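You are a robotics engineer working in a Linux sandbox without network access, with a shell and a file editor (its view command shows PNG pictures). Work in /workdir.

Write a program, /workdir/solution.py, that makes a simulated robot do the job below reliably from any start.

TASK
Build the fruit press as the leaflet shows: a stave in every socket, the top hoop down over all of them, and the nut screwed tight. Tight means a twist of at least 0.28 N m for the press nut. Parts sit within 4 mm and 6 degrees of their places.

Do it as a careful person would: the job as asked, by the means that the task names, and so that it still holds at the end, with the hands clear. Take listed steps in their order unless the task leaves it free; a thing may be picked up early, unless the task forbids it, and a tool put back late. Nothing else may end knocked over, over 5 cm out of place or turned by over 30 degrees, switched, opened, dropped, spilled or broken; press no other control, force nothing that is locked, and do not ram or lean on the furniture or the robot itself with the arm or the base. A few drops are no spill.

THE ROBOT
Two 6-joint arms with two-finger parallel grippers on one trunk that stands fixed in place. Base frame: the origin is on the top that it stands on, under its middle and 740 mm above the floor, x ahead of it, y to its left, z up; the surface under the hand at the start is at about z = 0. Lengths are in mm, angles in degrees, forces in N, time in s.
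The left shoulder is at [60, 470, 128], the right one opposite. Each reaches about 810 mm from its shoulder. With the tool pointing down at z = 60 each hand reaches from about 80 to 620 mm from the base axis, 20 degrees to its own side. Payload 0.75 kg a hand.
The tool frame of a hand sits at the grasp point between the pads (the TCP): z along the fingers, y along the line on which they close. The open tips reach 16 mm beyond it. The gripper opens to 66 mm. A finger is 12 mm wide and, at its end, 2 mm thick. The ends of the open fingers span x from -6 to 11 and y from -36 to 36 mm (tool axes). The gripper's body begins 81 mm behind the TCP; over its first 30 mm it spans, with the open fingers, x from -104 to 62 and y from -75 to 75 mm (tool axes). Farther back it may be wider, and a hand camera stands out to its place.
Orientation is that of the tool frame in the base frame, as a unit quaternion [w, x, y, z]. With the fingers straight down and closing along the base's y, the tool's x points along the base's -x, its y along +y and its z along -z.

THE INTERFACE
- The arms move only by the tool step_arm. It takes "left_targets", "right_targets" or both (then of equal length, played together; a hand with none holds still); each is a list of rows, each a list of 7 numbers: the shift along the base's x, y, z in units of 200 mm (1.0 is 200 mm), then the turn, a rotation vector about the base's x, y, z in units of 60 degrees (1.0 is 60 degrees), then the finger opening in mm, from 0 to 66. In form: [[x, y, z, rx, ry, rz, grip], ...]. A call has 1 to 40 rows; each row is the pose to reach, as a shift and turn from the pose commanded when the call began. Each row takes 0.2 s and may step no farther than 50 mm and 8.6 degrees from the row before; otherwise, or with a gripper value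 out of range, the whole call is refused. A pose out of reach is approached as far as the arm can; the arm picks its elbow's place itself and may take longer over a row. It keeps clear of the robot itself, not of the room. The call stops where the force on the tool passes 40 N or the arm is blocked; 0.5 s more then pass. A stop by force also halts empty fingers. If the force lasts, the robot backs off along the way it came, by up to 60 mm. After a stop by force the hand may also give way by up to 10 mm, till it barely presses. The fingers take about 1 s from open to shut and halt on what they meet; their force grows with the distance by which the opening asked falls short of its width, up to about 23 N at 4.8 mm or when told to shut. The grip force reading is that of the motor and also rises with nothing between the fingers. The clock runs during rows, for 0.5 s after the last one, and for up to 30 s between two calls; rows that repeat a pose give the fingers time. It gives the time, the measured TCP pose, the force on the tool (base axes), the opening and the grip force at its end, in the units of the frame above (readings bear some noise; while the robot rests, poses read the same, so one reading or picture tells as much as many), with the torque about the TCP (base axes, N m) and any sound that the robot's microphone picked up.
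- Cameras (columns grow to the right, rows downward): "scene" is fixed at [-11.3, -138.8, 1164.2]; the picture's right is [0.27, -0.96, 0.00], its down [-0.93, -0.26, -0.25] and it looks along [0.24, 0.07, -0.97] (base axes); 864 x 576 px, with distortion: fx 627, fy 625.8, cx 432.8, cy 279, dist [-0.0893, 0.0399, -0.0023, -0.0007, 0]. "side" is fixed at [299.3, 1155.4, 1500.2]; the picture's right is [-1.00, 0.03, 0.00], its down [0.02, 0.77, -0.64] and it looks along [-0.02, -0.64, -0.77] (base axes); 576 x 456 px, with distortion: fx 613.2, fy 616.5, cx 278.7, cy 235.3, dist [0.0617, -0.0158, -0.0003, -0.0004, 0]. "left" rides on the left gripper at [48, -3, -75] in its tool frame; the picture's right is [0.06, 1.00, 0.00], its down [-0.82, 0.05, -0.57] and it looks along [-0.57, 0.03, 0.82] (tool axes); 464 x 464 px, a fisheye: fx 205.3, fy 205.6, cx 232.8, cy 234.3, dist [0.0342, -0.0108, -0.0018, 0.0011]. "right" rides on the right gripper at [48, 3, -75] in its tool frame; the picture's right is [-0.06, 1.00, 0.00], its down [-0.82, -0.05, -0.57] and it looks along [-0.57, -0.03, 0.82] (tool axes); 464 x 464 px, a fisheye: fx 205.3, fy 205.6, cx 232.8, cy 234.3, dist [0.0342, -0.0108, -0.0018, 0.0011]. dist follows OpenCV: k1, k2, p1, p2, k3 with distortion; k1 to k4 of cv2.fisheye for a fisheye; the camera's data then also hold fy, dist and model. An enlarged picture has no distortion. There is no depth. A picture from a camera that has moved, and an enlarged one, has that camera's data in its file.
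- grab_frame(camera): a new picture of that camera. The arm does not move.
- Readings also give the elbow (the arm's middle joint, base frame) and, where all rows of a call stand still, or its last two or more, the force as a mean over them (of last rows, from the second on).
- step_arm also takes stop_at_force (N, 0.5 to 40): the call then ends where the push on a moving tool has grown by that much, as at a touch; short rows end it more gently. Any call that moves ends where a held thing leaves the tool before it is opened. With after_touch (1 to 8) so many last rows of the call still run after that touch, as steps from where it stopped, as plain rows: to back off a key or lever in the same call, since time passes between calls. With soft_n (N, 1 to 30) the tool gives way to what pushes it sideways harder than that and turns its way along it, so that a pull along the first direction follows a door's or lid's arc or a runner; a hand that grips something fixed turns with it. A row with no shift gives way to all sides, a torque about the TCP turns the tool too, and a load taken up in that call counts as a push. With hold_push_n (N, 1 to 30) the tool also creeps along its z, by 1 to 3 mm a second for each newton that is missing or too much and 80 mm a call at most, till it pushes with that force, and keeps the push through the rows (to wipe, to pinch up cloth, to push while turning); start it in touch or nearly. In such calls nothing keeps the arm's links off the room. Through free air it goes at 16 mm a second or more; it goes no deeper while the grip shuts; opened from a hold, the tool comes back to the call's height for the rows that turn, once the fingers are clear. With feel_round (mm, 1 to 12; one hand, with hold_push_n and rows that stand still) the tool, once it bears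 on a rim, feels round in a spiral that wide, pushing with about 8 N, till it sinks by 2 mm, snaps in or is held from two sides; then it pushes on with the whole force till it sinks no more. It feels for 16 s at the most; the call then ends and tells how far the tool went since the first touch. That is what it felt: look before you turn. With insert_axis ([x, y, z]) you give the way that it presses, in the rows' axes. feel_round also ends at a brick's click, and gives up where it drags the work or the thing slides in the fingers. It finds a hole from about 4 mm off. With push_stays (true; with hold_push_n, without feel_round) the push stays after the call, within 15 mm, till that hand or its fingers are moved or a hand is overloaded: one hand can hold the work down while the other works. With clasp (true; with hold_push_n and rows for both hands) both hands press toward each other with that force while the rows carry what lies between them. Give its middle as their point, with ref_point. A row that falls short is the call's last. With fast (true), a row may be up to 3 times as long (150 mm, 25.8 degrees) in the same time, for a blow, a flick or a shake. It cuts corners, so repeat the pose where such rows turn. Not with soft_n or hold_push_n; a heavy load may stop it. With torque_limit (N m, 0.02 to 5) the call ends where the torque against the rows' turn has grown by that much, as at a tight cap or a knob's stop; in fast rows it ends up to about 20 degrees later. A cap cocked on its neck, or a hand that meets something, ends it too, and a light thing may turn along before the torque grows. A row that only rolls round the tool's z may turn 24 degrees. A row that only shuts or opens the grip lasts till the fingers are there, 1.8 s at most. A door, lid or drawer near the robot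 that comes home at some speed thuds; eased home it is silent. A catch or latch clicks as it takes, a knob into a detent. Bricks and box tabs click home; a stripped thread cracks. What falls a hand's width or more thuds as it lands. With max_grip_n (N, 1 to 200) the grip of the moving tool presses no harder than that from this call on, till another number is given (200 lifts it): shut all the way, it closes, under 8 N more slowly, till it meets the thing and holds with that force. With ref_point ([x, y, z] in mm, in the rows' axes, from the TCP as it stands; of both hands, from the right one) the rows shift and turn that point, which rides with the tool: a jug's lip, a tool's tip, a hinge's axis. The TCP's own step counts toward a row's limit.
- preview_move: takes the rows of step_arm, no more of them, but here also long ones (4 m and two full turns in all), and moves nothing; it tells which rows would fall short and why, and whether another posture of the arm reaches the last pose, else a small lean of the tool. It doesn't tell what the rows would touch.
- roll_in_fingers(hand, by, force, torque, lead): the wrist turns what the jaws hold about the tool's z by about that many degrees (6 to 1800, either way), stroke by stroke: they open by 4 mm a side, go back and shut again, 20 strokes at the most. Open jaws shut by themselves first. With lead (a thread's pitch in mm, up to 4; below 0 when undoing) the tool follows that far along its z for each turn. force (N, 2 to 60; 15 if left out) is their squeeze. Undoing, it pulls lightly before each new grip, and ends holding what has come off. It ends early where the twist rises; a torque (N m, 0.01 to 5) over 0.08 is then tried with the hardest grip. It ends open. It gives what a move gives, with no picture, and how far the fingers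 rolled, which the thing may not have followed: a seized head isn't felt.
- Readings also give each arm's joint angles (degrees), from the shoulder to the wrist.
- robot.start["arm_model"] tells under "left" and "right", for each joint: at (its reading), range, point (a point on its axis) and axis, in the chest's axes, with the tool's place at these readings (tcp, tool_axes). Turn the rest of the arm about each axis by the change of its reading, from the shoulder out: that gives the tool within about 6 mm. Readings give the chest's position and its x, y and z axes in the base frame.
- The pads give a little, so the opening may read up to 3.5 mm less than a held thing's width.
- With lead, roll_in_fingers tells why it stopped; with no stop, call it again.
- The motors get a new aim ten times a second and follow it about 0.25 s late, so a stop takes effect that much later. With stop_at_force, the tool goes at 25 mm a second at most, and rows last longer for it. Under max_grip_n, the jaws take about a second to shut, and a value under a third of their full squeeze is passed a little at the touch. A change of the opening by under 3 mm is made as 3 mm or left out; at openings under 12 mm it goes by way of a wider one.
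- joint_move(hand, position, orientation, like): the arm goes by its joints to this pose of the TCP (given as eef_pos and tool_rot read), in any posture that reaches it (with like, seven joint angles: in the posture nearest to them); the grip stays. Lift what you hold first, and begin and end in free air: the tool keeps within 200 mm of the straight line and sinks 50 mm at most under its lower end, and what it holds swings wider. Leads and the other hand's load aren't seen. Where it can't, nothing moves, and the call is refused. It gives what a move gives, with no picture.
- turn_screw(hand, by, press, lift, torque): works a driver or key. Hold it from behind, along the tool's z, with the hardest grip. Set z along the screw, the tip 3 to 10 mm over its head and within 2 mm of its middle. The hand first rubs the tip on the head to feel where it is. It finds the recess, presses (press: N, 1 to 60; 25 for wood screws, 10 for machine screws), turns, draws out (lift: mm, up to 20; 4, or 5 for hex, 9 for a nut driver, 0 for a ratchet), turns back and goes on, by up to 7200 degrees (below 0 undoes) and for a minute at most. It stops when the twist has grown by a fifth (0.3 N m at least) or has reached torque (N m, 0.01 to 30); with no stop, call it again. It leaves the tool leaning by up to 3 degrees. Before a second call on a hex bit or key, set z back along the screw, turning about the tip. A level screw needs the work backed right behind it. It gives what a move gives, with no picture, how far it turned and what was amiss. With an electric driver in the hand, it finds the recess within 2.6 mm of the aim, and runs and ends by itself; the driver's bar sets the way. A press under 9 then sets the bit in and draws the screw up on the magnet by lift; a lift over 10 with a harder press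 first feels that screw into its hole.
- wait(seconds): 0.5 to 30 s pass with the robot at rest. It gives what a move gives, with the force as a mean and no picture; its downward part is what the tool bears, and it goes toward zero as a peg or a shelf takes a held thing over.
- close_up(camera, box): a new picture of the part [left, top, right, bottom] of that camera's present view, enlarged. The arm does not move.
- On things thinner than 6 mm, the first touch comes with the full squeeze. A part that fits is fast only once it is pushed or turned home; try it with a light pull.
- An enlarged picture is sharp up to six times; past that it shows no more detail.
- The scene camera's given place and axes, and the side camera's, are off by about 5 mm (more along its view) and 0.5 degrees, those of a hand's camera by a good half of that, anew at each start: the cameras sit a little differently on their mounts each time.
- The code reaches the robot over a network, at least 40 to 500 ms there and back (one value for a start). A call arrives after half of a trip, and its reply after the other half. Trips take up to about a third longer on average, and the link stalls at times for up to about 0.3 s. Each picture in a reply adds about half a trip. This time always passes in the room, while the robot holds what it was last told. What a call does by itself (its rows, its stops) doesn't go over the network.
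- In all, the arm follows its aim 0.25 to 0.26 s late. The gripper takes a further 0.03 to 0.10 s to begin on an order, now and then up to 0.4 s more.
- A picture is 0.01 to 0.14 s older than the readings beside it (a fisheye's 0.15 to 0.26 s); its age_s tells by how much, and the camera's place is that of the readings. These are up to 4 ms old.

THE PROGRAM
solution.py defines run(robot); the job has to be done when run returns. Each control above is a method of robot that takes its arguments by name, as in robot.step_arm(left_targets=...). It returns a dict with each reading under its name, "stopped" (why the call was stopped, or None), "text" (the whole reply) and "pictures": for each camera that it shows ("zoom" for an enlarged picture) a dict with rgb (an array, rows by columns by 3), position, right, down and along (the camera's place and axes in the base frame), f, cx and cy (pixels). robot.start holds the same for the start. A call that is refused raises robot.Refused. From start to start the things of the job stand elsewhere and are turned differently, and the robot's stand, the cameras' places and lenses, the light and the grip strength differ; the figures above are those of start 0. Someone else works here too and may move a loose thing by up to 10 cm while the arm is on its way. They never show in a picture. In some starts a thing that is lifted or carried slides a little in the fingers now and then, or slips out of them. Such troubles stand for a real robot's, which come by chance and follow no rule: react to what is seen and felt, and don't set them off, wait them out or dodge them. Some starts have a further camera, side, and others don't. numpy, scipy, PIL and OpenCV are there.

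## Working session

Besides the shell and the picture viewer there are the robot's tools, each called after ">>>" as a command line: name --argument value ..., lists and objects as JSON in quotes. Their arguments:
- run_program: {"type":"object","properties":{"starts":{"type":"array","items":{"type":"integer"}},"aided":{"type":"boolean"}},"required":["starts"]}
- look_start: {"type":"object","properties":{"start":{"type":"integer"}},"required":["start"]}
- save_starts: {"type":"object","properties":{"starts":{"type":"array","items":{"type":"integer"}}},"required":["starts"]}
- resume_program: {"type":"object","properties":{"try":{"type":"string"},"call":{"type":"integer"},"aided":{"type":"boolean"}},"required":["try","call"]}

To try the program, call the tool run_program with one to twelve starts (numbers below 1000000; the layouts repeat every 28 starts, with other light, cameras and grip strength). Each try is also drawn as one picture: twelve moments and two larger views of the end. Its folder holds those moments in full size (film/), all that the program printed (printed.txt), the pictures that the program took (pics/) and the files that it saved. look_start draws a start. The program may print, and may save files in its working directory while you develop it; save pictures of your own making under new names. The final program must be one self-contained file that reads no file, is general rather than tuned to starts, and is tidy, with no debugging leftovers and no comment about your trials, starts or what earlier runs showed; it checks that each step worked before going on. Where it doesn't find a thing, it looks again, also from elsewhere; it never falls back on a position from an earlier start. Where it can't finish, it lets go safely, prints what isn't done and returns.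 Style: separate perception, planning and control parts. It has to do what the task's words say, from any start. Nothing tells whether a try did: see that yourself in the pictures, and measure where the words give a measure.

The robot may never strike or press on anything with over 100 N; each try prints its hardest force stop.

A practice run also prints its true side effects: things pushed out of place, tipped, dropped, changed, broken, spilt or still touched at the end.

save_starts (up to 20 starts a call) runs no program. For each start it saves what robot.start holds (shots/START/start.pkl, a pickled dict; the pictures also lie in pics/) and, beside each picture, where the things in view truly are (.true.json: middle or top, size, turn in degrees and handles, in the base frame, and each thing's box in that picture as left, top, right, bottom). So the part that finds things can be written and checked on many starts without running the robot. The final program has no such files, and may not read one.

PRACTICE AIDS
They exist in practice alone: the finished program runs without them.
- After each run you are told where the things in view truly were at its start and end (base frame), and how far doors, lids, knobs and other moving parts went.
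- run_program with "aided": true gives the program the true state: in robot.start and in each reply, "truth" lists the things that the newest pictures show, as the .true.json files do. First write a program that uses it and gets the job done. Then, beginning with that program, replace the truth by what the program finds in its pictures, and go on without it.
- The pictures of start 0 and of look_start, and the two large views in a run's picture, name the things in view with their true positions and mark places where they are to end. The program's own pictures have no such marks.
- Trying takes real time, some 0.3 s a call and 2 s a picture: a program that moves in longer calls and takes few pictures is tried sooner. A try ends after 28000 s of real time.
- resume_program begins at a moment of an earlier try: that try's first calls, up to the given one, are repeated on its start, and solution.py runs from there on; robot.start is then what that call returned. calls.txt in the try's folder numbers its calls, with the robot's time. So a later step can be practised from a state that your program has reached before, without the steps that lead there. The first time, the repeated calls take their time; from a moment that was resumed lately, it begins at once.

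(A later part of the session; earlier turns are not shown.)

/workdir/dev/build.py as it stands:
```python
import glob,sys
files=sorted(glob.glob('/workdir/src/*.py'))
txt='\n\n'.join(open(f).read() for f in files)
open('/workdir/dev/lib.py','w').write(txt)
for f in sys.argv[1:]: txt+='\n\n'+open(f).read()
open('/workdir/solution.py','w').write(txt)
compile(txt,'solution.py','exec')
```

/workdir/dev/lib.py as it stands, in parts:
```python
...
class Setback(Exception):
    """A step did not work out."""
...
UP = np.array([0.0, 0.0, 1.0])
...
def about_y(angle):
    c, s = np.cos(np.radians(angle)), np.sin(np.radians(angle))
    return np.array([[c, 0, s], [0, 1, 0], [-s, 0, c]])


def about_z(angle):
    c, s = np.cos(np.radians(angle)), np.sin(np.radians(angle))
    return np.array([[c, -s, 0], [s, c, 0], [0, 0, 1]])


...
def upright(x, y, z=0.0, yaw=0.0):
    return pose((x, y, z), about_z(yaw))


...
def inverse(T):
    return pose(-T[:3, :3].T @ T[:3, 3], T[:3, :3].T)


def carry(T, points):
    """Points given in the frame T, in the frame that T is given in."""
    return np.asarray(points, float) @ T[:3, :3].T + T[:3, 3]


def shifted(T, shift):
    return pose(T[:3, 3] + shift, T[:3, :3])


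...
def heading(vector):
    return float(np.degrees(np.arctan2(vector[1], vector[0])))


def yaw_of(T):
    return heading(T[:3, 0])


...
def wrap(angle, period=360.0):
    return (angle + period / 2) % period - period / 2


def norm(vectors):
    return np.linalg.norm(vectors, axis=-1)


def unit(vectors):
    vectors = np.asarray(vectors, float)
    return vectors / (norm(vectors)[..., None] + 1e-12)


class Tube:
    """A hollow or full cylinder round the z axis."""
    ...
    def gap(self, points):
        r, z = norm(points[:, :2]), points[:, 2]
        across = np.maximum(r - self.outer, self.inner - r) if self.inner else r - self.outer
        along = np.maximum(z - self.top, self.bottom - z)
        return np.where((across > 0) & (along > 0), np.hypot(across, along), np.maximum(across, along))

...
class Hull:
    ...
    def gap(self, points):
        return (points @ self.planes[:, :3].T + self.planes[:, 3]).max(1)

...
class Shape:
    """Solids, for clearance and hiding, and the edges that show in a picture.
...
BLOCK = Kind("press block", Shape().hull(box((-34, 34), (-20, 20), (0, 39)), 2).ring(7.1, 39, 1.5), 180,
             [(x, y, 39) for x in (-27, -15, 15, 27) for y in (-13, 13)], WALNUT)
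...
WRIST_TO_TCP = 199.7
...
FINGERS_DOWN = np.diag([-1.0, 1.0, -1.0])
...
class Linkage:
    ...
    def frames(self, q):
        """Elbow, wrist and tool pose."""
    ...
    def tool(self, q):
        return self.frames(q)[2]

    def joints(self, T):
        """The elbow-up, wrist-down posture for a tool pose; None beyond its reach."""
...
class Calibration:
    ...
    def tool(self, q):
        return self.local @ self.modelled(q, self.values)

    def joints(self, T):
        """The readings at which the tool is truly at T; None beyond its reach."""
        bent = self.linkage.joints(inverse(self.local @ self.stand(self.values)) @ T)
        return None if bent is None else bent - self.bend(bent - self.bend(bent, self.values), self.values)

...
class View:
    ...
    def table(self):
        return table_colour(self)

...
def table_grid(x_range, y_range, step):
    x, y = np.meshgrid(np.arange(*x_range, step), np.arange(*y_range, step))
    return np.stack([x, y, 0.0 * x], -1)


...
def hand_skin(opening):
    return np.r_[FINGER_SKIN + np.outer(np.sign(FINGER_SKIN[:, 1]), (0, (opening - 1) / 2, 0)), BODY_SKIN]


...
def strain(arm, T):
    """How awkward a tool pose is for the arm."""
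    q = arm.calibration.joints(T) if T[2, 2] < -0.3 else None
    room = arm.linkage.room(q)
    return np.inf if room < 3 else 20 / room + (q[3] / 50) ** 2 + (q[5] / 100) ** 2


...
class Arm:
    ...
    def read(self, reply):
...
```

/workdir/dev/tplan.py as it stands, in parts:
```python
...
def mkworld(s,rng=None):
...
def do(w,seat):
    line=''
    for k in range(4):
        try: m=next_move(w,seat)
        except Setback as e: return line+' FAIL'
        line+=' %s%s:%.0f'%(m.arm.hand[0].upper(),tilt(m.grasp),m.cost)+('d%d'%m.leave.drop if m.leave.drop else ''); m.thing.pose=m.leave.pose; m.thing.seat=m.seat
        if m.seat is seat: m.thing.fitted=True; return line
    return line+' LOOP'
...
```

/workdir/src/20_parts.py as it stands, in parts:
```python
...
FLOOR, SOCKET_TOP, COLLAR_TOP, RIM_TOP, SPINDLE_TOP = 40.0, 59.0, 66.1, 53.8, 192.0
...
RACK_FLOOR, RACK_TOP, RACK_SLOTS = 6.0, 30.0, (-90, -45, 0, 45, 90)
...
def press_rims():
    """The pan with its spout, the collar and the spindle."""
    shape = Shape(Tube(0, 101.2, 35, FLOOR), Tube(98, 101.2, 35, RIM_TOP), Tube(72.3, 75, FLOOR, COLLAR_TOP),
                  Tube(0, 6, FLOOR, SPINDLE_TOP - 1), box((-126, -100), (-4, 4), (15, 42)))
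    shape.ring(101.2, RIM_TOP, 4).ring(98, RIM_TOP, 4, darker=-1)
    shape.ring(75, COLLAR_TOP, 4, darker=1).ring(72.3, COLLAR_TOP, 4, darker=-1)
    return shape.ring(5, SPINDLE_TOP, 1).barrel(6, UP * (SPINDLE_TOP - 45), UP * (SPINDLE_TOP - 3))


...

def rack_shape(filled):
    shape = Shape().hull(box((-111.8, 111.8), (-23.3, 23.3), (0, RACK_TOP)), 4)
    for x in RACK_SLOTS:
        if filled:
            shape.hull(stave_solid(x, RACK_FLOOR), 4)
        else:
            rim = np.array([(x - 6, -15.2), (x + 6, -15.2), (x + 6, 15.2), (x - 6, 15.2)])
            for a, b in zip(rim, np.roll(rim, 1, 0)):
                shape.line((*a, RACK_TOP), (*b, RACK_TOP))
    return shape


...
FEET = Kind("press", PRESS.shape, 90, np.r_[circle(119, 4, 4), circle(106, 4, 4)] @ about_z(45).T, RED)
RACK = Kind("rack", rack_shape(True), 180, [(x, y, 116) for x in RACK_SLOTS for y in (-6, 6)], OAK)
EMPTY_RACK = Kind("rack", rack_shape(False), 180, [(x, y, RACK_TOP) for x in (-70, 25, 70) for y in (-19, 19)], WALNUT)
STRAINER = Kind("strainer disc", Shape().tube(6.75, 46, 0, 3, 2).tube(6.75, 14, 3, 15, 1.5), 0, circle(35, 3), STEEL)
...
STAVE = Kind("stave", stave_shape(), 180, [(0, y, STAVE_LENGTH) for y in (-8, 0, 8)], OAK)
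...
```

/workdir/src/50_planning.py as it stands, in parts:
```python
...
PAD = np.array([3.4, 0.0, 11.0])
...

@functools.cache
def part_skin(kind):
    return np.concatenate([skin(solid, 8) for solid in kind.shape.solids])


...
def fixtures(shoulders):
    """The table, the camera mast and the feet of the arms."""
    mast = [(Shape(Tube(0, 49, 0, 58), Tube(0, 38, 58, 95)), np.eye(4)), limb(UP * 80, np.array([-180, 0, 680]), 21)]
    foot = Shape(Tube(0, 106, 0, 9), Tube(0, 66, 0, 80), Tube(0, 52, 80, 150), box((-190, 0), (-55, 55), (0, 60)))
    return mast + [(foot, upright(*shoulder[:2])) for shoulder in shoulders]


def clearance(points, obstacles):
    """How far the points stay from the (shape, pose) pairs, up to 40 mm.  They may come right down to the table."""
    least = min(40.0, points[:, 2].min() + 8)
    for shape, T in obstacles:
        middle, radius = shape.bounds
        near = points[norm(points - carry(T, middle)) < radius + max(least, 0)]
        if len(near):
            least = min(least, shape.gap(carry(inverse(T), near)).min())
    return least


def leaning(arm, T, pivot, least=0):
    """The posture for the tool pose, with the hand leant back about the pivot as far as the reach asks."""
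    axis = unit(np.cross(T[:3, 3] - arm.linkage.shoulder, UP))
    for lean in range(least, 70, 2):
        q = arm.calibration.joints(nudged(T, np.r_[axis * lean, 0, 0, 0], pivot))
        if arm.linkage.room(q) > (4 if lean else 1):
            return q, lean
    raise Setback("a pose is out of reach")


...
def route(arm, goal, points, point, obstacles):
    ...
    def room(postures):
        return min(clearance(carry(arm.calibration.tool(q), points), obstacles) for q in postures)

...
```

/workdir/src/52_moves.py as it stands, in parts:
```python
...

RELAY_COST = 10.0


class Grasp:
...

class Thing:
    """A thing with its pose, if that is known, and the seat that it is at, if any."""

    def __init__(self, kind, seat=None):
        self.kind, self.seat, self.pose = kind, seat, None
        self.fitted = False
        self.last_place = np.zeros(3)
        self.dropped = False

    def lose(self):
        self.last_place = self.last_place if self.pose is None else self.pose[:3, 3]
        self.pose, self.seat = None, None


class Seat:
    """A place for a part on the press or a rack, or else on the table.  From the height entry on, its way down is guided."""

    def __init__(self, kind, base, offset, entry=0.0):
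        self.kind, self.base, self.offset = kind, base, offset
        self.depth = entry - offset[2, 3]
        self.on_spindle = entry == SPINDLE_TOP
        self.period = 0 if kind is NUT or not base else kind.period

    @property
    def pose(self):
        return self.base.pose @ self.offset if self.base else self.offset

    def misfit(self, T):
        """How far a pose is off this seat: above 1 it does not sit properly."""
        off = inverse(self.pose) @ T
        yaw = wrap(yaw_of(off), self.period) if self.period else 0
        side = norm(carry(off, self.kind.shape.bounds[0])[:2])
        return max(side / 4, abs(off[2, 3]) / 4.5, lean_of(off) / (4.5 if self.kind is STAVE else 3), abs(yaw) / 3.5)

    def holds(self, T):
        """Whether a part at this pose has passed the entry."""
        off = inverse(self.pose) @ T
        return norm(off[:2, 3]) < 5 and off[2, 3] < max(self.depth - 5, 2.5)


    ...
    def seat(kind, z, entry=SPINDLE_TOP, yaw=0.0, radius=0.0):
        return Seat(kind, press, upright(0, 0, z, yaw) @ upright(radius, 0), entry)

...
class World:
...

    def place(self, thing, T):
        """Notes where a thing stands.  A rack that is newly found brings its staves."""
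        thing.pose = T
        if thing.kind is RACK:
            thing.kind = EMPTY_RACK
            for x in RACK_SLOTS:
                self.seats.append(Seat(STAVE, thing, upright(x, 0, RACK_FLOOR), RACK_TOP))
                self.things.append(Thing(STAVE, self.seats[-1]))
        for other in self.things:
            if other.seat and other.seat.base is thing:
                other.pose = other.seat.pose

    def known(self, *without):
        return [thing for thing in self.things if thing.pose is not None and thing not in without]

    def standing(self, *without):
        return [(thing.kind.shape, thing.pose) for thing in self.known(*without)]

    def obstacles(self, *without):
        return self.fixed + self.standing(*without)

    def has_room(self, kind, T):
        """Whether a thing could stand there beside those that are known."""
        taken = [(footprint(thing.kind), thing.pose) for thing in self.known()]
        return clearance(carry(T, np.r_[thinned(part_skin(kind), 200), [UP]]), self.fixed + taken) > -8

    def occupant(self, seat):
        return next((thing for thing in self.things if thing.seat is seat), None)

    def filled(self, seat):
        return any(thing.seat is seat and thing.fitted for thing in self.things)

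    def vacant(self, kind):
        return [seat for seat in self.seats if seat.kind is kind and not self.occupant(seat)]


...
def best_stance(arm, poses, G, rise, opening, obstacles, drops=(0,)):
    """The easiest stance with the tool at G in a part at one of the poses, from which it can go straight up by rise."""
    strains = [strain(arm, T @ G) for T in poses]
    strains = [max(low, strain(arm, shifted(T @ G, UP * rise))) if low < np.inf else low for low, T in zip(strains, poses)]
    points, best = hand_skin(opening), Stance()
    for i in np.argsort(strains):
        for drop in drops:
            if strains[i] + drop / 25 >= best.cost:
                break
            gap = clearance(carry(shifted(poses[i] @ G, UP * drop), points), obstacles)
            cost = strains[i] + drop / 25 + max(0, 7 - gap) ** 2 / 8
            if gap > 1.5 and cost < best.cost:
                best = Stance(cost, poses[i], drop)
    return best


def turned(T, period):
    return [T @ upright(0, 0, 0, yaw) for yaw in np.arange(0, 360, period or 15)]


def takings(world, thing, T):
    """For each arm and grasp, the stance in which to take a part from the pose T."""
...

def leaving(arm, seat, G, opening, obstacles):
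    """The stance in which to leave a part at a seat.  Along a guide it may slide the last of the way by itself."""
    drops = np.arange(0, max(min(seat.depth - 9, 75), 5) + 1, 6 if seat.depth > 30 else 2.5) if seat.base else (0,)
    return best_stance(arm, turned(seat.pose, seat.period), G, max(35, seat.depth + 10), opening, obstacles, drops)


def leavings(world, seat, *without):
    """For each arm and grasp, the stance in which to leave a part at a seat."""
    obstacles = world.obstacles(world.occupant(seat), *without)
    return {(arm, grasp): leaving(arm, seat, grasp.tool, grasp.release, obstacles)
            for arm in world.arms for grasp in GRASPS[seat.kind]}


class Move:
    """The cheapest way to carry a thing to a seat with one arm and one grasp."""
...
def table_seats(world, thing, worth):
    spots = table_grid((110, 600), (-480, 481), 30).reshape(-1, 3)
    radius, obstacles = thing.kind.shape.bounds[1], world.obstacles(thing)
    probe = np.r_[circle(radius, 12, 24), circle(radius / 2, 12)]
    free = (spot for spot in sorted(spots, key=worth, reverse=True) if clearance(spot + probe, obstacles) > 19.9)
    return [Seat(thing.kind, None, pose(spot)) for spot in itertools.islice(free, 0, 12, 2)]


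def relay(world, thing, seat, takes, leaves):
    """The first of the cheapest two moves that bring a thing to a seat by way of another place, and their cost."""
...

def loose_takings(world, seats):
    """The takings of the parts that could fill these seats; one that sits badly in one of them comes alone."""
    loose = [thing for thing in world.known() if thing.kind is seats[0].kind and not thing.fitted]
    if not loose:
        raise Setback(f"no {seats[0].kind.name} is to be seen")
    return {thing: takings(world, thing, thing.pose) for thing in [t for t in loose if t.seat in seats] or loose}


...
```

```bash
cd /workdir; grep -B1 "^CHECKPOINT" runs/012_start0/log.txt | grep "#" | cut -c1-100; echo; grep "#.*PRESS" runs/012_start0/log.txt | cut -c1-100 | tail -26;  grep "#.*RACK" runs/012_start0/log.txt; grep "!" runs/012_start0/log.txt runs/013*/log.txt runs/011*/log.txt| cut -c1-300; sed -n 1,60p runs/013*/log.txt | cut -c1-140
```

```text
    #21 FEET 0.89 n746 [ 0.  -0.3  0.2  0.1 -0.2  0. ]
    #27 STRAINER 0.94 n247 [ 0.2  0.  -0.  -1.4 -0.5  1.6]
    #33 LOWER_HOOP 0.95 n327 [-0.  -0.2 -0.   0.2  1.2 -0. ]
    #40 STAVE 0.88 n203 [ 0.2 -0.1  0.  -0.6 -0.9  0.8]
    #46 STAVE 0.88 n205 [ 0.3 -0.1 -0.   2.3  0.5  1.4]
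    #52 STAVE 0.82 n195 [-1.7  0.2 -0.1  1.3 -3.2  0.4]
    #58 STAVE 0.86 n204 [ 0.1  0.  -0.1  0.8  1.9  1.8]
    #65 STAVE 0.87 n220 [-0.3 -1.1 -0.1  2.3  0.7  1.5]
    #71 STAVE 0.84 n183 [-0.   0.5  0.  -1.6 -0.   1.4]
    #77 STAVE 0.89 n194 [ 0.3  0.5 -0.1 -1.3  0.7  1.6]
    #85 STAVE 0.90 n200 [ 0.9  1.2  0.3 -0.8  0.8  1.8]
    #91 STAVE 0.82 n188 [-0.2  0.7 -0.2 -1.7 -0.9  0. ]
    #97 STAVE 0.94 n161 [ 0.2  0.7  0.2 -2.   1.2  0.8]
    #103 TOP_HOOP 0.96 n235 [-1.   0.6 -0.  -0.4 -0.  -5.5]
    #109 PLATE 0.97 n210 [ 0.4  1.1 -0.  -2.4  1.6 -3. ]
    #115 BLOCK 0.83 n118 [-0.1 -0.2  0.6  0.9  1.2  0.6]
    #121 BLOCK 0.96 n119 [-0.4  0.1 -0.5 -0.3  1.1 -0.4]
    #127 WASHER 0.97 n72 [ 0.1  0.4 -0.   0.7  0.3  0.5]

    #34 RACK 0.92 n499 [ 0.2 -0.2 -0.3  5.2  0.4 -0.1]
    #59 RACK 0.89 n528 [-0.4 -0.1 -0.1  5.4  1.4  3.9]
runs/013_start0/log.txt:    ! step_arm stopped in row 22 (left hand): the torque grew by the amount asked; the commanded pose is now the measured one | 0, 0.0, 1.0]] stopped in row 22 (left hand): the torque grew by the amount asked; the commanded pose is now the measured one None
runs/013_start0/log.txt:    ! step_arm stopped in row 2 (left hand): the arm was blocked (hand on something outside); the commanded pose is now the measured one | 0, 0.0, 1.0]] stops so far: 1 stopped in row 2 (left hand): the arm was blocked (hand on something outside); the commanded pose is now th
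MOVE press nut left tilt 10 cost 2.6 drop 0  from [380.9 357.1   0. ] to [  0.   0. 167.] (0.1s)
  travel l [ 71.7 333.8  74.5] lean 10.1 w60.2 c433 t943 +1 
    #0 NUT 0.93 n263 [-0.1 -0.2  0.3  1.2  5.1  3.7]
  slide=True l [ 71.2 337.9  46.5] lean 10.0 w60.2 c435 t946 +1 [ 0.   0.   0.1  0.5  0.5 -0.1]
  slide=True l [ 72.3 337.6  26.9] lean 10.0 w60.2 c436 t948 +1 [ 0.1  0.   0.2 -0.6  0.8 -0.5]
    #1 NUT 0.90 n240 [-0.  -0.1  0.   0.6  0.1  0.4]
  trim=True l [ 72.3 338.2  24.6] lean 9.9 w60.2 c438 t950 +1 [-0.  -0.1 -0.  -0.   0.2 -0.2]
  grip=True l [ 72.  337.8  24.1] lean 9.7 w31.5 c439 t952 +1 
  slide=True l [ 71.  336.8  32.3] lean 0.4 w31.5 c440 t954 +1 [ 0.  -0.2  0.  -0.6  0.9 -0.8]
    #2 NUT 0.94 n222 [ 0.1 -0.  -0.2  0.4 -0.   1.1]
  travel l [  0.5 -50.4 216.4] lean 5.9 w31.5 c442 t961 +1 
    #3 NUT 0.90 n212 [ 0.   0.1  0.   0.   0.  -0. ]
    #4 FEET 0.90 n233 [ 0.3  0.4 -0.4 -0.3  0.1 -5.2]
  slide=True l [ -0.3   0.6 209. ] lean 0.2 w31.5 c445 t966 +1 [ 0.2  0.  -0.1  0.3 -0.6 -1. ]
  slide=True l [ -0.2   1.3 198.4] lean 0.4 w31.5 c446 t968 +1 [-0.2 -0.2  0.  -0.1 -0.6 -0.4]
  trim=True l [ -0.3   0.4 198. ] lean 1.1 w31.5 c448 t971 +2 [ 0.4  0.   0.2  0.   0.3 -0.1]
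  enter=False l [  0.5  -0.6 191.3] lean 0.6 w31.5 c449 t973 +4 
  slide=True l [  0.3   0.1 202.3] lean 0.7 w31.5 c450 t975 +1 [ 0.1  0.1 -0.1  0.2 -0.7  1.1]
  slide=True l [ -0.5 -49.6 217.2] lean 5.6 w31.5 c451 t978 +1 [-0.4 -0.1 -0.   0.7 -0.3  0.8]
    #5 NUT 0.89 n211 [ 0.1  0.6 -0.1 -0.1 -0.   0.1]
    #6 FEET 0.91 n240 [-0.2  0.2  1.5  0.1  0.2 -0.6]
  slide=True l [ -1.1  -0.  208.6] lean 0.3 w31.5 c454 t983 +1 [-0.3 -0.1 -0.1  1.1  0.1 -0.6]
  slide=True l [ -0.1   1.3 199.1] lean 0.8 w31.5 c455 t985 +1 [ 0.1  0.1 -0.2 -0.2 -0.6 -1.2]
  trim=False l [  0.1  -0.5 193.9] lean 1.0 w31.5 c462 t994 +7 [ 0.4 -0.3 -0.3 -0.4  1.2  4. ]
  enter=False l [  0.6  -1.4 192.4] lean 1.0 w31.5 c463 t997 +9 
  slide=True l [  0.1  -1.  203.7] lean 0.7 w31.5 c464 t998 +1 [-0.3 -0.1  0.2  0.5 -0.4  0.7]
  slide=True l [ -0.4 -50.2 218.2] lean 5.6 w31.5 c465 t1002 +1 [ 0.   0.   0.1  0.4  0.2 -0.2]
    #7 NUT 0.91 n215 [ 0.3  2.1 -0.6 -0.1 -0.   0.2]
    #8 FEET 0.91 n245 [-0.1  0.1  0.2 -0.2 -0.1 -0.5]
  slide=True l [ -0.4   1.1 206.8] lean 0.1 w31.5 c468 t1007 +1 [ 0.  -0.1 -0.3  0.4 -1.1  1.2]
  slide=True l [ -0.8   0.3 197. ] lean 0.3 w31.5 c469 t1008 +1 [-0.3 -0.1 -0.2  0.5  0.4  0.9]
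  trim=True l [ -0.    0.4 196.2] lean 0.5 w31.5 c471 t1011 +2 [-0.3  0.1  0.1 -0.3  0.3  1.7]
  enter=True l [ -0.8  -0.4 182. ] lean 1.2 w31.5 c472 t1013 +4 
  grip=True l [ -1.    0.  180.5] lean 1.5 w41.6 c473 t1015 +1 
  slide=True l [ -0.6   0.1 233.3] lean 12.3 w41.6 c474 t1017 +1 [ 0.2  0.1 -0.   0.4 -0.5 -1.5]
    #9 NUT 0.92 n252 [-1.  -0.3 -1.9 -0.3 -0.  -2.4]
NUT [ -1.1  -0.4 179.6] lean 0.2 yaw -2.4 sup 0.92
STROKE 0 z 179.6 start -37
  low l [ -1.1  -0.2 200. ] lean 0.1 w41.6 c477 t1022 off [-0.   0.2] tq -0.04
  turned True None roll 108.9 tq -0.13 F [9.4, -19.1, 4.7] l [ -2.8  -0.6 200.6] lean 0.3 w41.6 c478 t1025
    #10 NUT 0.88 n213 [ 0.2  0.1  6.4  0.9 -0.5 -0.3]
    #11 NUT 0.58 n158 [ 0.1  0.2  2.2  0.9 -0.6 -0.2]
    #12 NUT 0.57 n157 [ 0.2  0.2  8.3  0.8 -0.6 -0.4]
NUT [ -0.2  -0.9 179.3] lean 0.2 yaw -111.0 sup 0.88
STROKE 1 z 179.3 start -109
  low l [ -1.2  -1.2 198.5] lean 0.2 w41.6 c483 t1038 off [-1.  -0.3] tq 0.02
  turned True None roll 109.0 tq -0.03 F [-1.2, 2.4, -7.8] l [ -3.1  -1.1 199.7] lean 0.3 w41.6 c484 t1041
    #13 NUT 0.88 n213 [-0.1 -0.2  6.7  0.  -0.1 -0.8]
    #14 NUT 0.63 n171 [-0.  -0.1  4.9  0.  -0.1 -0.6]
    #15 NUT 0.55 n152 [-0.2 -0.1 -0.4  0.  -0.1 -0.6]
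NUT [ -0.1  -1.1 178.6] lean 0.2 yaw -110.8 sup 0.88
STROKE 2 z 178.6 start -109
  low l [ -0.4  -1.9 199.1] lean 0.3 w41.6 c489 t1054 off [-0.2 -0.9] tq 0.04
  turned True None roll 109.0 tq -0.08 F [8.0, -15.7, 2.7] l [ -3.1  -2.2 199.2] lean 0.4 w42.0 c490 t1057
    #16 NUT 0.89 n217 [ 0.  -0.1  5.7 -0.  -0.  -0.9]
    #17 NUT 0.60 n163 [-0.1 -0.   0.9 -0.  -0.  -0.8]
    #18 NUT 0.59 n162 [-0.1 -0.   7.5 -0.1 -0.  -0.8]
NUT [ -0.2  -1.1 177.7] lean 0.1 yaw -111.8 sup 0.89
STROKE 3 z 177.7 start -108
  low l [ -1.  -1. 197.] lean 0.3 w41.6 c495 t1070 off [-0.8  0.1] tq 0.03
```

```bash
cd /workdir; python3 - <<'E'
def sub(p,*pairs):
    s=open(p).read()
    for a,b in pairs:
        assert s.count(a)==1,(p,a,s.count(a))
        s=s.replace(a,b)
    open(p,'w').write(s)
def cut(p,a,b,new):
    s=open(p).read(); i=s.index(a); j=s.index(b,i) if b else len(s); open(p,'w').write(s[:i]+new+s[j:])
sub('src/20_parts.py',
 ("Shape(Tube(0, 101.2, 35, FLOOR), Tube(98, 101.2, 35, RIM_TOP)","Shape(Tube(0, 101.2, 0, FLOOR), Tube(98, 101.2, 0, RIM_TOP)"),
 ("(-4, 4), (15, 42))","(-4, 4), (0, 42))"),
 ("def rack_shape(filled):\n","@functools.cache\ndef rack_shape(filled):\n    \"\"\"A rack with staves in these of its slots.\"\"\"\n"),
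 ("        if filled:\n","        if x in filled:\n"),
 ("rack_shape(True)","rack_shape(RACK_SLOTS)"),("rack_shape(False)","rack_shape(())"))
cut('src/50_planning.py','def clearance','def leaning','''def clearance(points, obstacles, radius=0.0):
    """How far balls round the points stay from the (shape, pose) pairs, up to 40 mm.  They may come right down to the table."""
    least = min(40.0 + radius, points[:, 2].min() + 8)
    for shape, T in obstacles:
        middle, size = shape.bounds
        near = points[norm(points - carry(T, middle)) < size + max(least, 0)]
        if len(near):
            least = min(least, shape.gap(carry(inverse(T), near)).min())
    return least - radius


def arm_clearance(arm, q, points, obstacles):
    """The clearance of the forearm and of points that ride with the tool."""
    T = arm.calibration.tool(q)
    forearm = np.linspace(arm.linkage.frames(q)[0], carry(T, UP * -WRIST_TO_TCP), 20)
    return min(clearance(carry(T, points), obstacles), clearance(forearm, obstacles, 35))


''')
sub('src/50_planning.py',
 ("min(clearance(carry(arm.calibration.tool(q), points), obstacles) for q in postures)","min(arm_clearance(arm, q, points, obstacles) for q in postures)"),
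 ('"""The table, the camera mast and the feet of the arms."""','"""The camera mast and the feet of the arms."""'))
p='src/52_moves.py'
sub(p,("RELAY_COST = 10.0\n","RELAY_COST = 10.0\nWORK_AREA = (110, 600), (-480, 481)\n"))
cut(p,'class Thing:','class Seat:','''class Thing:
    """A thing with its pose, if that is known, and the seat that it is at, if any."""

    def __init__(self, kind, seat=None):
        self.kind, self.seat = kind, seat
        self.pose = self.last_pose = None
        self.fitted = self.handled = False


''')
cut(p,'    def place(self','    def known(','''    def place(self, thing, T):
        """Notes where a thing stands.  A rack that is newly found brings its staves."""
        if thing.kind is RACK:
            thing.kind = EMPTY_RACK
            for x in RACK_SLOTS:
                self.seats.append(Seat(STAVE, thing, upright(x, 0, RACK_FLOOR), RACK_TOP))
                self.things.append(Thing(STAVE, self.seats[-1]))
        elif thing.kind is EMPTY_RACK and thing.pose is None:
            T = max(turned(T, 180), key=lambda U: U[:3, 0] @ thing.last_pose[:3, 0])
        thing.pose = T
        for rider in self.riders(thing):
            rider.pose = rider.seat.pose

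    def lose(self, thing):
        """Forgets where a thing is, along with what it carries."""
        for other in [thing, *self.riders(thing)]:
            other.last_pose, other.pose = other.pose, None
        thing.seat = None

    def riders(self, base):
        return [thing for thing in self.things if thing.seat and thing.seat.base is base]

    def missing(self, *kinds):
        return [thing for thing in self.things if thing.pose is None and not thing.seat and thing.kind in kinds]

    def outline(self, thing):
        """The shape by which a thing shows in a picture, and what may hide it."""
        if thing.kind is not EMPTY_RACK:
            return thing.kind.shape, self.obstacles(thing)
        staves = self.riders(thing)
        return rack_shape(tuple(stave.seat.offset[0, 3] for stave in staves)), self.obstacles(thing, *staves)

''')
sub(p,("if seat.kind is kind and not self.occupant(seat)]","if seat.kind is kind and seat.base.pose is not None and not self.occupant(seat)]"),
 ("            gap = clearance(carry(shifted(poses[i] @ G, UP * drop), points), obstacles)\n",
  "            q = arm.calibration.joints(shifted(poses[i] @ G, UP * drop))\n            gap = 0 if q is None else arm_clearance(arm, q, points, obstacles)\n"),
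 ("def leaving(arm, seat, G, opening, obstacles):","def leaving(arm, seat, G, opening, obstacles, poses=None):"),
 ("best_stance(arm, turned(seat.pose, seat.period), G,","best_stance(arm, poses or turned(seat.pose, seat.period), G,"),
 ("table_grid((110, 600), (-480, 481), 30)","table_grid(*WORK_AREA, 30)"))
cut(p,'def loose_takings',None,'''class Shove:
    """A push with shut fingers: the tool starts at G in the thing's frame and goes by the shift."""

    def __init__(self, cost, arm, thing, G, shift):
        self.cost, self.arm, self.thing, self.G, self.shift = cost, arm, thing, G, shift


def shoves(world, thing):
    """The pushes that bring a part from where it cannot be taken to where it can."""
    obstacles, body = world.obstacles(thing), carry(thing.pose, part_skin(thing.kind))
    middle, snug = body.mean(0), min(4.0, clearance(body, obstacles)) - 1
    tools = [about_z(aside) @ about_y(-35) @ about_z(roll) @ FINGERS_DOWN for aside in (-50, 0, 50) for roll in range(0, 360, 45)]
    for yaw, length in itertools.product(range(0, 360, 15), (50, 80)):
        line = upright(*middle[:2], 0, yaw)
        shift, points = line[:3, 0] * length, carry(inverse(line), body)
        met = points[(np.abs(points[:, 1]) < 6) & (points[:, 2] > 4), 0]
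        if (not len(met) or not all(low < value < high for value, (low, high) in zip(middle + shift, WORK_AREA))
                or min(clearance(body + shift * share, obstacles) for share in (0.25, 0.5, 0.75, 1)) < snug):
            continue
        ease = min(stance.cost for stance in takings(world, thing, shifted(thing.pose, shift)).values())
        shift = line[:3, 0] * (length + 12)
        for arm, R in itertools.product(world.arms, tools) if ease < RELAY_COST else ():
            G = pose(np.array([met.min() - 12, 0, 5]) - R @ (PAD[0], 0, 16), R)
            cost = ease + length / 100 + best_stance(arm, [line], G, 35, 0, world.obstacles()).cost
            for share in (0.5, 1) if cost < np.inf else ():
                cost += best_stance(arm, [shifted(line, shift * share)], G, 35, 0, obstacles).cost
            if cost < np.inf:
                yield Shove(cost, arm, thing, inverse(thing.pose) @ line @ G, shift)


def loose_takings(world, seats):
    """The takings of the parts that could fill these seats; one that sits badly in one of them comes alone."""
    loose = [thing for thing in world.known() if thing.kind is seats[0].kind and not thing.fitted]
    return {thing: takings(world, thing, thing.pose) for thing in [t for t in loose if t.seat in seats] or loose}


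def direct_move(world, seat, takes, leaves):
    return min((Move(world, thing, seat, takes[thing], leaves) for thing in takes), key=lambda move: move.cost)


def hardest(world, seats):
    """The seat to fill next: the hardest, while there is most choice of parts and of places to hand them over."""
    takes = len(seats) > 1 and loose_takings(world, seats)
    return max(seats, key=lambda seat: direct_move(world, seat, takes, leavings(world, seat)).cost) if takes else seats[0]


def next_move(world, seat):
    """The move that brings a part to the seat, or else the first of two, or else a shove."""
    takes, leaves = loose_takings(world, [seat]), leavings(world, seat)
    if not takes:
        raise Setback(f"no {seat.kind.name} is to be seen")
    move = direct_move(world, seat, takes, leaves)
    options = [(move, move.cost)]
    if move.cost > RELAY_COST:
        thing = min(takes, key=lambda thing: min(stance.cost + way[1].cost for way, stance in takes[thing].items()))
        if any(stance.cost < np.inf for stance in takes[thing].values()):
            options.append(relay(world, thing, seat, takes[thing], leaves))
        elif not thing.seat:
            options += [(shove, shove.cost) for shove in shoves(world, thing)]
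    move, cost = min(options, key=lambda option: option[1])
    if cost == np.inf:
        raise Setback(f"no arm can bring the {seat.kind.name} to its place")
    return move
''')
E
python3 dev/build.py; cd dev; python3 - <<'E'
s=open('tplan.py').read()
s=s.replace("        line+=' %s%s:%.0f'","        if isinstance(m,Shove): line+=' SHOVE %s %s:%.0f'%(m.arm.hand[0],m.shift.round(),m.cost); m.thing.pose=shifted(m.thing.pose,m.shift-12*unit(m.shift)); continue\n        line+=' %s%s:%.0f'")
open('tplan.py','w').write(s)
E
export OMP_NUM_THREADS=1; (timeout 560 python3 tplan.py 6 2 12 26 > /tmp/p1.txt 2>&1 &  timeout 560 python3 tplan.py 22 24 13 27 > /tmp/p2.txt 2>&1; wait); cat /tmp/p1.txt /tmp/p2.txt
```

```text
 6 |di L10:4d66 |ho L30:6d5 |st L10:2, L10:3, L10:2, L0:2, L10:2 |st L0:2, L0:2, L0:2, L0:2, L10:2 |ho R20:4 |pl R30:8d72 |bl R40:9d42 |bl FAIL |wa L10:1 |nu L0:2 45s
 2 |di R10:5d66 |ho L30:5d5 |st R30:4, R30:4d5, L20:4, L10:2, L10:2 |st L30:5, L20:3, L0:2, L10:2, L10:2 |ho R0:2 |pl R10:5d60 |bl R10:4d24 |bl R20:5 |wa R20:3d6 |nu L20:5 45s
12 |di R10:5d66 |ho L30:6d5 |st R30:5, R40:7, L20:3, L10:2, L10:2 |st L30:5, L10:3, L0:2, L0:2, L10:2 |ho R0:2 |pl R10:4d60 |bl R10:4d24 |bl R20:4 |wa R10:3d6 |nu L20:4 48s
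26 |di R10:4d66 |ho L30:5d5 |st R10:3, R10:3, R10:2, R10:2, R20:2 |st R40:6, Lw20:5d12, L30:5, L20:4, L20:3 |ho R0:2 |pl R0:6d60 |bl R0:3d18 |bl R0:3 |wa L30:6d6 |nu L30:6 48s
22 |di R30:6d12 |ho L30:5d5 |st Lw20:3, R40:6, L10:2, L10:2, L10:2 |st L10:3, L0:2, L0:2, L10:2, L10:2 |ho R10:2 |pl L10:4d60 |bl R20:9d30 |bl SHOVE r [31. 54.  0.]:7 L10:3 |wa L10:2d6 |nu L10:2 59s
24 |di L10:4d66 |ho L30:6d5 |st Lw20:2, L0:2, L0:2, L0:2, L0:2 |st L0:2, L0:2, L0:2, L0:2, L0:2 |ho R30:6 |pl L10:5d60 |bl L0:3d18 |bl R0:2 L10:2 |wa L0:2d6 |nu L0:2 47s
13 |di L0:4d66 |ho L30:5d5 |st Lw20:2, L0:3, L0:2, L0:2, L10:2 |st L0:2, L0:2, L0:2, L0:2, L0:2 |ho R20:4 |pl L10:4d60 |bl L10:4d24 |bl R0:2 L10:2 |wa L0:2d6 |nu L0:2 50s
27 |di L10:5d66 |ho L30:6d5 |st Lw20:3, Lw20:6d12, L10:2, L10:2, L10:2 |st L10:2, L0:2, L0:2, L10:2, L10:2 |ho R10:2 |pl R20:6d66 |bl R20:5d30 |bl R0:1 L10:2 |wa L10:3d6 |nu L10:2 51s
```

```bash
cd /workdir; cat > dev/ed.py <<'E'
def sub(p,*pairs):
    p='/workdir/'+p; s=open(p).read()
    for a,b in pairs:
        assert s.count(a)==1,(p,a,s.count(a))
        s=s.replace(a,b)
    open(p,'w').write(s)
def cut(p,a,b,new):
    p='/workdir/'+p; s=open(p).read(); i=s.index(a); j=s.index(b,i) if b else len(s); open(p,'w').write(s[:i]+new+s[j:])
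E
cd dev; python3 - <<'E'
from ed import *
sub('src/52_moves.py',
("""    for yaw, length in itertools.product(range(0, 360, 15), (50, 80)):
        line = upright(*middle[:2], 0, yaw)
""","""    long_side = heading(np.linalg.eigh(np.cov(body[:, :2].T))[1][:, 1])
    yaws = [yaw for yaw in range(0, 360, 15) if not thing.kind.period or abs(wrap(yaw, 90)) < 20]
    for yaw, length in itertools.product(yaws, (55, 85)):
        line = upright(*middle[:2], 0, long_side + yaw)
"""),
("zip(middle + shift, WORK_AREA))","zip(middle + shift, SAFE_AREA))"),
("WORK_AREA = (110, 600), (-480, 481)\n","WORK_AREA = (110, 600), (-480, 481)\nSAFE_AREA = (20, 620), (-560, 560)\n"))
E
python3 build.py; export OMP_NUM_THREADS=1; (timeout 560 python3 tplan.py 6 34 > /tmp/p1.txt 2>&1 &  timeout 560 python3 tplan.py 22 50 > /tmp/p2.txt 2>&1; wait); cat /tmp/p1.txt /tmp/p2.txt
```

```text
 6 |di L10:4d66 |ho L30:6d5 |st L10:2, L10:3, L10:2, L0:2, L10:2 |st L0:2, L0:2, L0:2, L0:2, L10:2 |ho R20:4 |pl R30:8d72 |bl R40:9d42 |bl SHOVE r [ 60. -29.   0.]:5 L10:8 |wa L10:2d6 |nu L0:2 51s
34 |di L10:4d66 |ho L30:6d5 |st Lw20:3, L10:3, L10:2, L0:2, L0:2 |st L10:2, L0:2, L0:2, L0:2, L0:2 |ho R20:4 |pl R30:8d72 |bl R40:9d42 |bl SHOVE r [ 60. -29.   0.]:5 R0:2 L10:2 |wa L10:2d6 |nu L0:2 55s
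22 |di R30:6d12 |ho L30:5d5 |st Lw20:3, R40:6, L10:2, L10:2, L10:2 |st L10:3, L0:2, L0:2, L10:2, L10:2 |ho R10:2 |pl L10:4d60 |bl R20:9d30 |bl FAIL |wa L10:2 |nu L10:2 55s
50 |di R30:6d12 |ho L30:6d5 |st Lw20:3, R40:6, L10:2, L10:2, L10:2 |st L10:3, L0:2, L0:2, L10:2, L10:2 |ho R10:2 |pl L10:4d60 |bl R20:9d30 |bl FAIL |wa L10:2 |nu L10:2 52s
```

```bash
cd /workdir/dev; cat > t5.py <<'E'
from tplan import *
np.set_printoptions(precision=0,suppress=True,linewidth=200)
w=mkworld(22); seat=[x for x in w.seats if x.kind is BLOCK][1]
for x in w.seats[:w.seats.index(seat)]:
    c=[t for t in w.things if t.kind is x.kind and not t.fitted]; th=c[-1]; th.pose=x.pose; th.seat=x; th.fitted=True
thing=next(t for t in w.things if t.kind is BLOCK and not t.fitted)
for t in w.known():
    if not t.fitted: print(t.kind.name,t.pose[:2,3],round(yaw_of(t.pose)))
obstacles, body = w.obstacles(thing), carry(thing.pose, part_skin(thing.kind)); middle=body.mean(0)
for yaw in (60,75,90,-90,-75,-60):
  for length in (40,55,70,85):
    line=upright(*middle[:2],0,yaw); shift=line[:3,0]*length
    print(yaw,length,np.array([clearance(body+shift*s,obstacles) for s in (.25,.5,.75,1)]),min(s.cost for s in takings(w,thing,shifted(thing.pose,shift)).values()))
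E
OMP_NUM_THREADS=1 python3 t5.py
```

```text
press [310.  39.] 0
rack [391. 263.] -8
rack [374. 151.] -7
leaflet [ 543. -294.] -6
press block [436.  32.] 90
press nut [170. 359.] 165
washer [286. 468.] 0
60 40 [8. 8. 8. 8.] 4.174334336433154
60 55 [8. 8. 8. 1.] 1.0109712711780854
60 70 [  8.   8.   3. -11.] 1.0126684718896701
60 85 [  8.   8.  -6. -14.] 1.6206521687671698
75 40 [7. 8. 8. 8.] inf
75 55 [ 8.  8.  8. -3.] 2.864789273138986
75 70 [  8.   8.  -1. -13.] 0.9261439961487619
75 85 [  8.   8. -11. -14.] inf
90 40 [5. 4. 5. 4.] inf
90 55 [ 4.  4.  4. -4.] inf
90 70 [  5.   4.  -1. -14.] 6.157242791167189
90 85 [  4.   4. -12. -14.] inf
-90 40 [5. 4. 5. 5.] inf
-90 55 [4. 4. 5. 8.] 5.028405204998328
-90 70 [5. 5. 8. 8.] 1.1993937108201853
-90 85 [4. 6. 8. 8.] 0.9578258811579
-75 40 [7. 8. 8. 8.] 5.7427285146396905
-75 55 [8. 8. 8. 8.] 1.1480892907363232
-75 70 [8. 8. 8. 8.] 1.1259384487676072
-75 85 [8. 8. 8. 8.] 1.114304668545224
-60 40 [8. 8. 8. 8.] 1.4226006267542457
-60 55 [8. 8. 8. 8.] 1.3758191588738835
-60 70 [8. 8. 8. 8.] 1.3051550279772026
-60 85 [8. 8. 8. 8.] 1.2614457377406392
```

```bash
cd /workdir/dev; cat >> t5.py <<'E'
line=upright(*middle[:2],0,-75); shift=line[:3,0]*67; points=carry(inverse(line),body); met = points[(np.abs(points[:, 1]) < 6) & (points[:, 2] > 4), 0]
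for tilt in (20,35,50):
 for aside in (-75,-50,-25,0,25):
  out=''
  for roll in range(0,360,30):
    R=about_z(aside) @ about_y(-tilt) @ about_z(roll) @ FINGERS_DOWN; G=pose(np.array([met.min() - 12, 0, 5]) - R @ (PAD[0], 0, 16), R)
    g=[clearance(carry(shifted(line,shift*s)@G,hand_skin(0)),o) for s,o in((0,w.obstacles()),(.5,obstacles),(1,obstacles))]
    out+=' %3.0f/%s'%(min(g),''.join(a.hand[0] if strain(a,line@G)<9 else '-' for a in w.arms))
  print(tilt,'%3d'%aside,out)
E
OMP_NUM_THREADS=1 python3 t5.py | tail -15
```

```text
20 -75   -7/l-  -3/l-   0/l-  -2/l-  -3/l-   0/l-  -1/l-  -2/l-   2/l-  -1/l-  -2/--  -9/l-
20 -50   -7/l-   2/l-   2/l-   1/l-   4/l-   3/l-   2/l-   4/l-   2/l-   2/--  -8/l-  -9/l-
20 -25   -5/l-  -5/l-  -2/l-   0/l-   2/l-  -2/l-  -5/l-  -5/l-  -4/l-  -9/l-  -8/l-  -8/l-
20   0   -5/l-  -5/l-  -4/l-  -5/l-  -3/l-  -5/l-  -5/l-  -5/l-  -9/l-  -9/l-  -9/l-  -7/l-
20  25   -7/l-  -7/l-  -5/l-  -7/l-  -9/l-  -5/l-  -8/-- -16/l- -19/l- -18/l-  -9/l-  -5/l-
35 -75    1/l-  -0/l-   1/l-   1/l-  -1/l-  -0/l-  -1/l-   1/l-  -0/l-  -0/l-   1/--   1/l-
35 -50   -0/l-  -0/l-  -3/l-  -2/l-  -2/l-  -5/l-  -2/l-  -2/l-  -5/l-  -3/l-  -2/l-  -3/l-
35 -25    0/l-  -4/l-  -5/l-  -1/l-  -6/l-  -5/l-  -1/l-  -5/l-  -6/l-  -5/--  -9/l-  -8/l-
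35   0   -5/l-  -6/l-  -3/l-  -5/l-  -6/l-  -5/l-  -6/l-  -7/l-  -5/l- -13/l-  -9/l-  -9/l-
35  25  -13/l- -10/l- -10/l- -13/l- -11/-- -12/-- -14/-- -11/-- -19/-- -18/l- -11/l- -11/l-
50 -75   -7/l-  -3/l-  -7/l-  -9/--  -5/--  -8/l- -10/l-  -5/l-  -9/l- -10/l-  -5/--  -9/l-
50 -50  -10/l- -14/l- -15/l- -12/l- -14/l- -15/l- -12/l- -14/l- -15/l- -12/l- -14/-- -14/l-
50 -25  -13/l- -15/l- -15/l- -15/l- -15/l- -15/l- -13/l- -15/l- -15/l- -14/l- -15/-- -15/l-
50   0  -14/l- -14/l- -15/l- -14/l- -19/l- -18/l- -14/l- -15/l- -19/l- -14/l- -19/-- -18/l-
50  25  -20/-- -20/-- -19/-- -20/-- -19/-- -20/-- -20/-- -20/-- -20/-- -20/-- -20/-- -20/--
```

```bash
cd /workdir/dev; python3 - <<'E'
from ed import *
sub('src/52_moves.py',
("""    tools = [about_z(aside) @ about_y(-35) @ about_z(roll) @ FINGERS_DOWN for aside in (-50, 0, 50) for roll in range(0, 360, 45)]
""","""    tools = [about_z(aside) @ about_y(-28) @ about_z(roll) @ FINGERS_DOWN
             for aside in (-55, -30, 0, 30, 55) for roll in range(0, 360, 30)]
    height = max(5.0, body[:, 2].max() / 3)
"""),
("np.array([met.min() - 12, 0, 5])","np.array([met.min() - 12, 0, height])"))
E
python3 build.py; cat > t6.py <<'E'
exec(open('t5.py').read().split('for t in w.known()')[0])
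t0=time.time()
for m in sorted(shoves(w,thing),key=lambda m:m.cost)[:8]: print(m.arm.hand,m.cost,m.shift,(thing.pose@m.G)[:3,2]*100)
print(time.time()-t0)
E
OMP_NUM_THREADS=1 python3 t6.py
```

```text
left 5.307669956107051 [ 18. -65.   0.] [-12. -45. -88.]
left 5.713839330971155 [ 25. -94.   0.] [-12. -45. -88.]
left 6.008411972763073 [ 18. -65.   0.] [-12. -45. -88.]
left 6.748911153545467 [ 25. -94.   0.] [-12. -45. -88.]
left 7.403169190067802 [ 25. -94.   0.] [-12. -45. -88.]
left 7.749871406716818 [ 18. -65.   0.] [-12. -45. -88.]
left 8.625705129560732 [ 25. -94.   0.] [-12. -45. -88.]
left 9.549493576579867 [  0. -67.   0.] [-23. -41. -88.]
7.913658618927002
```

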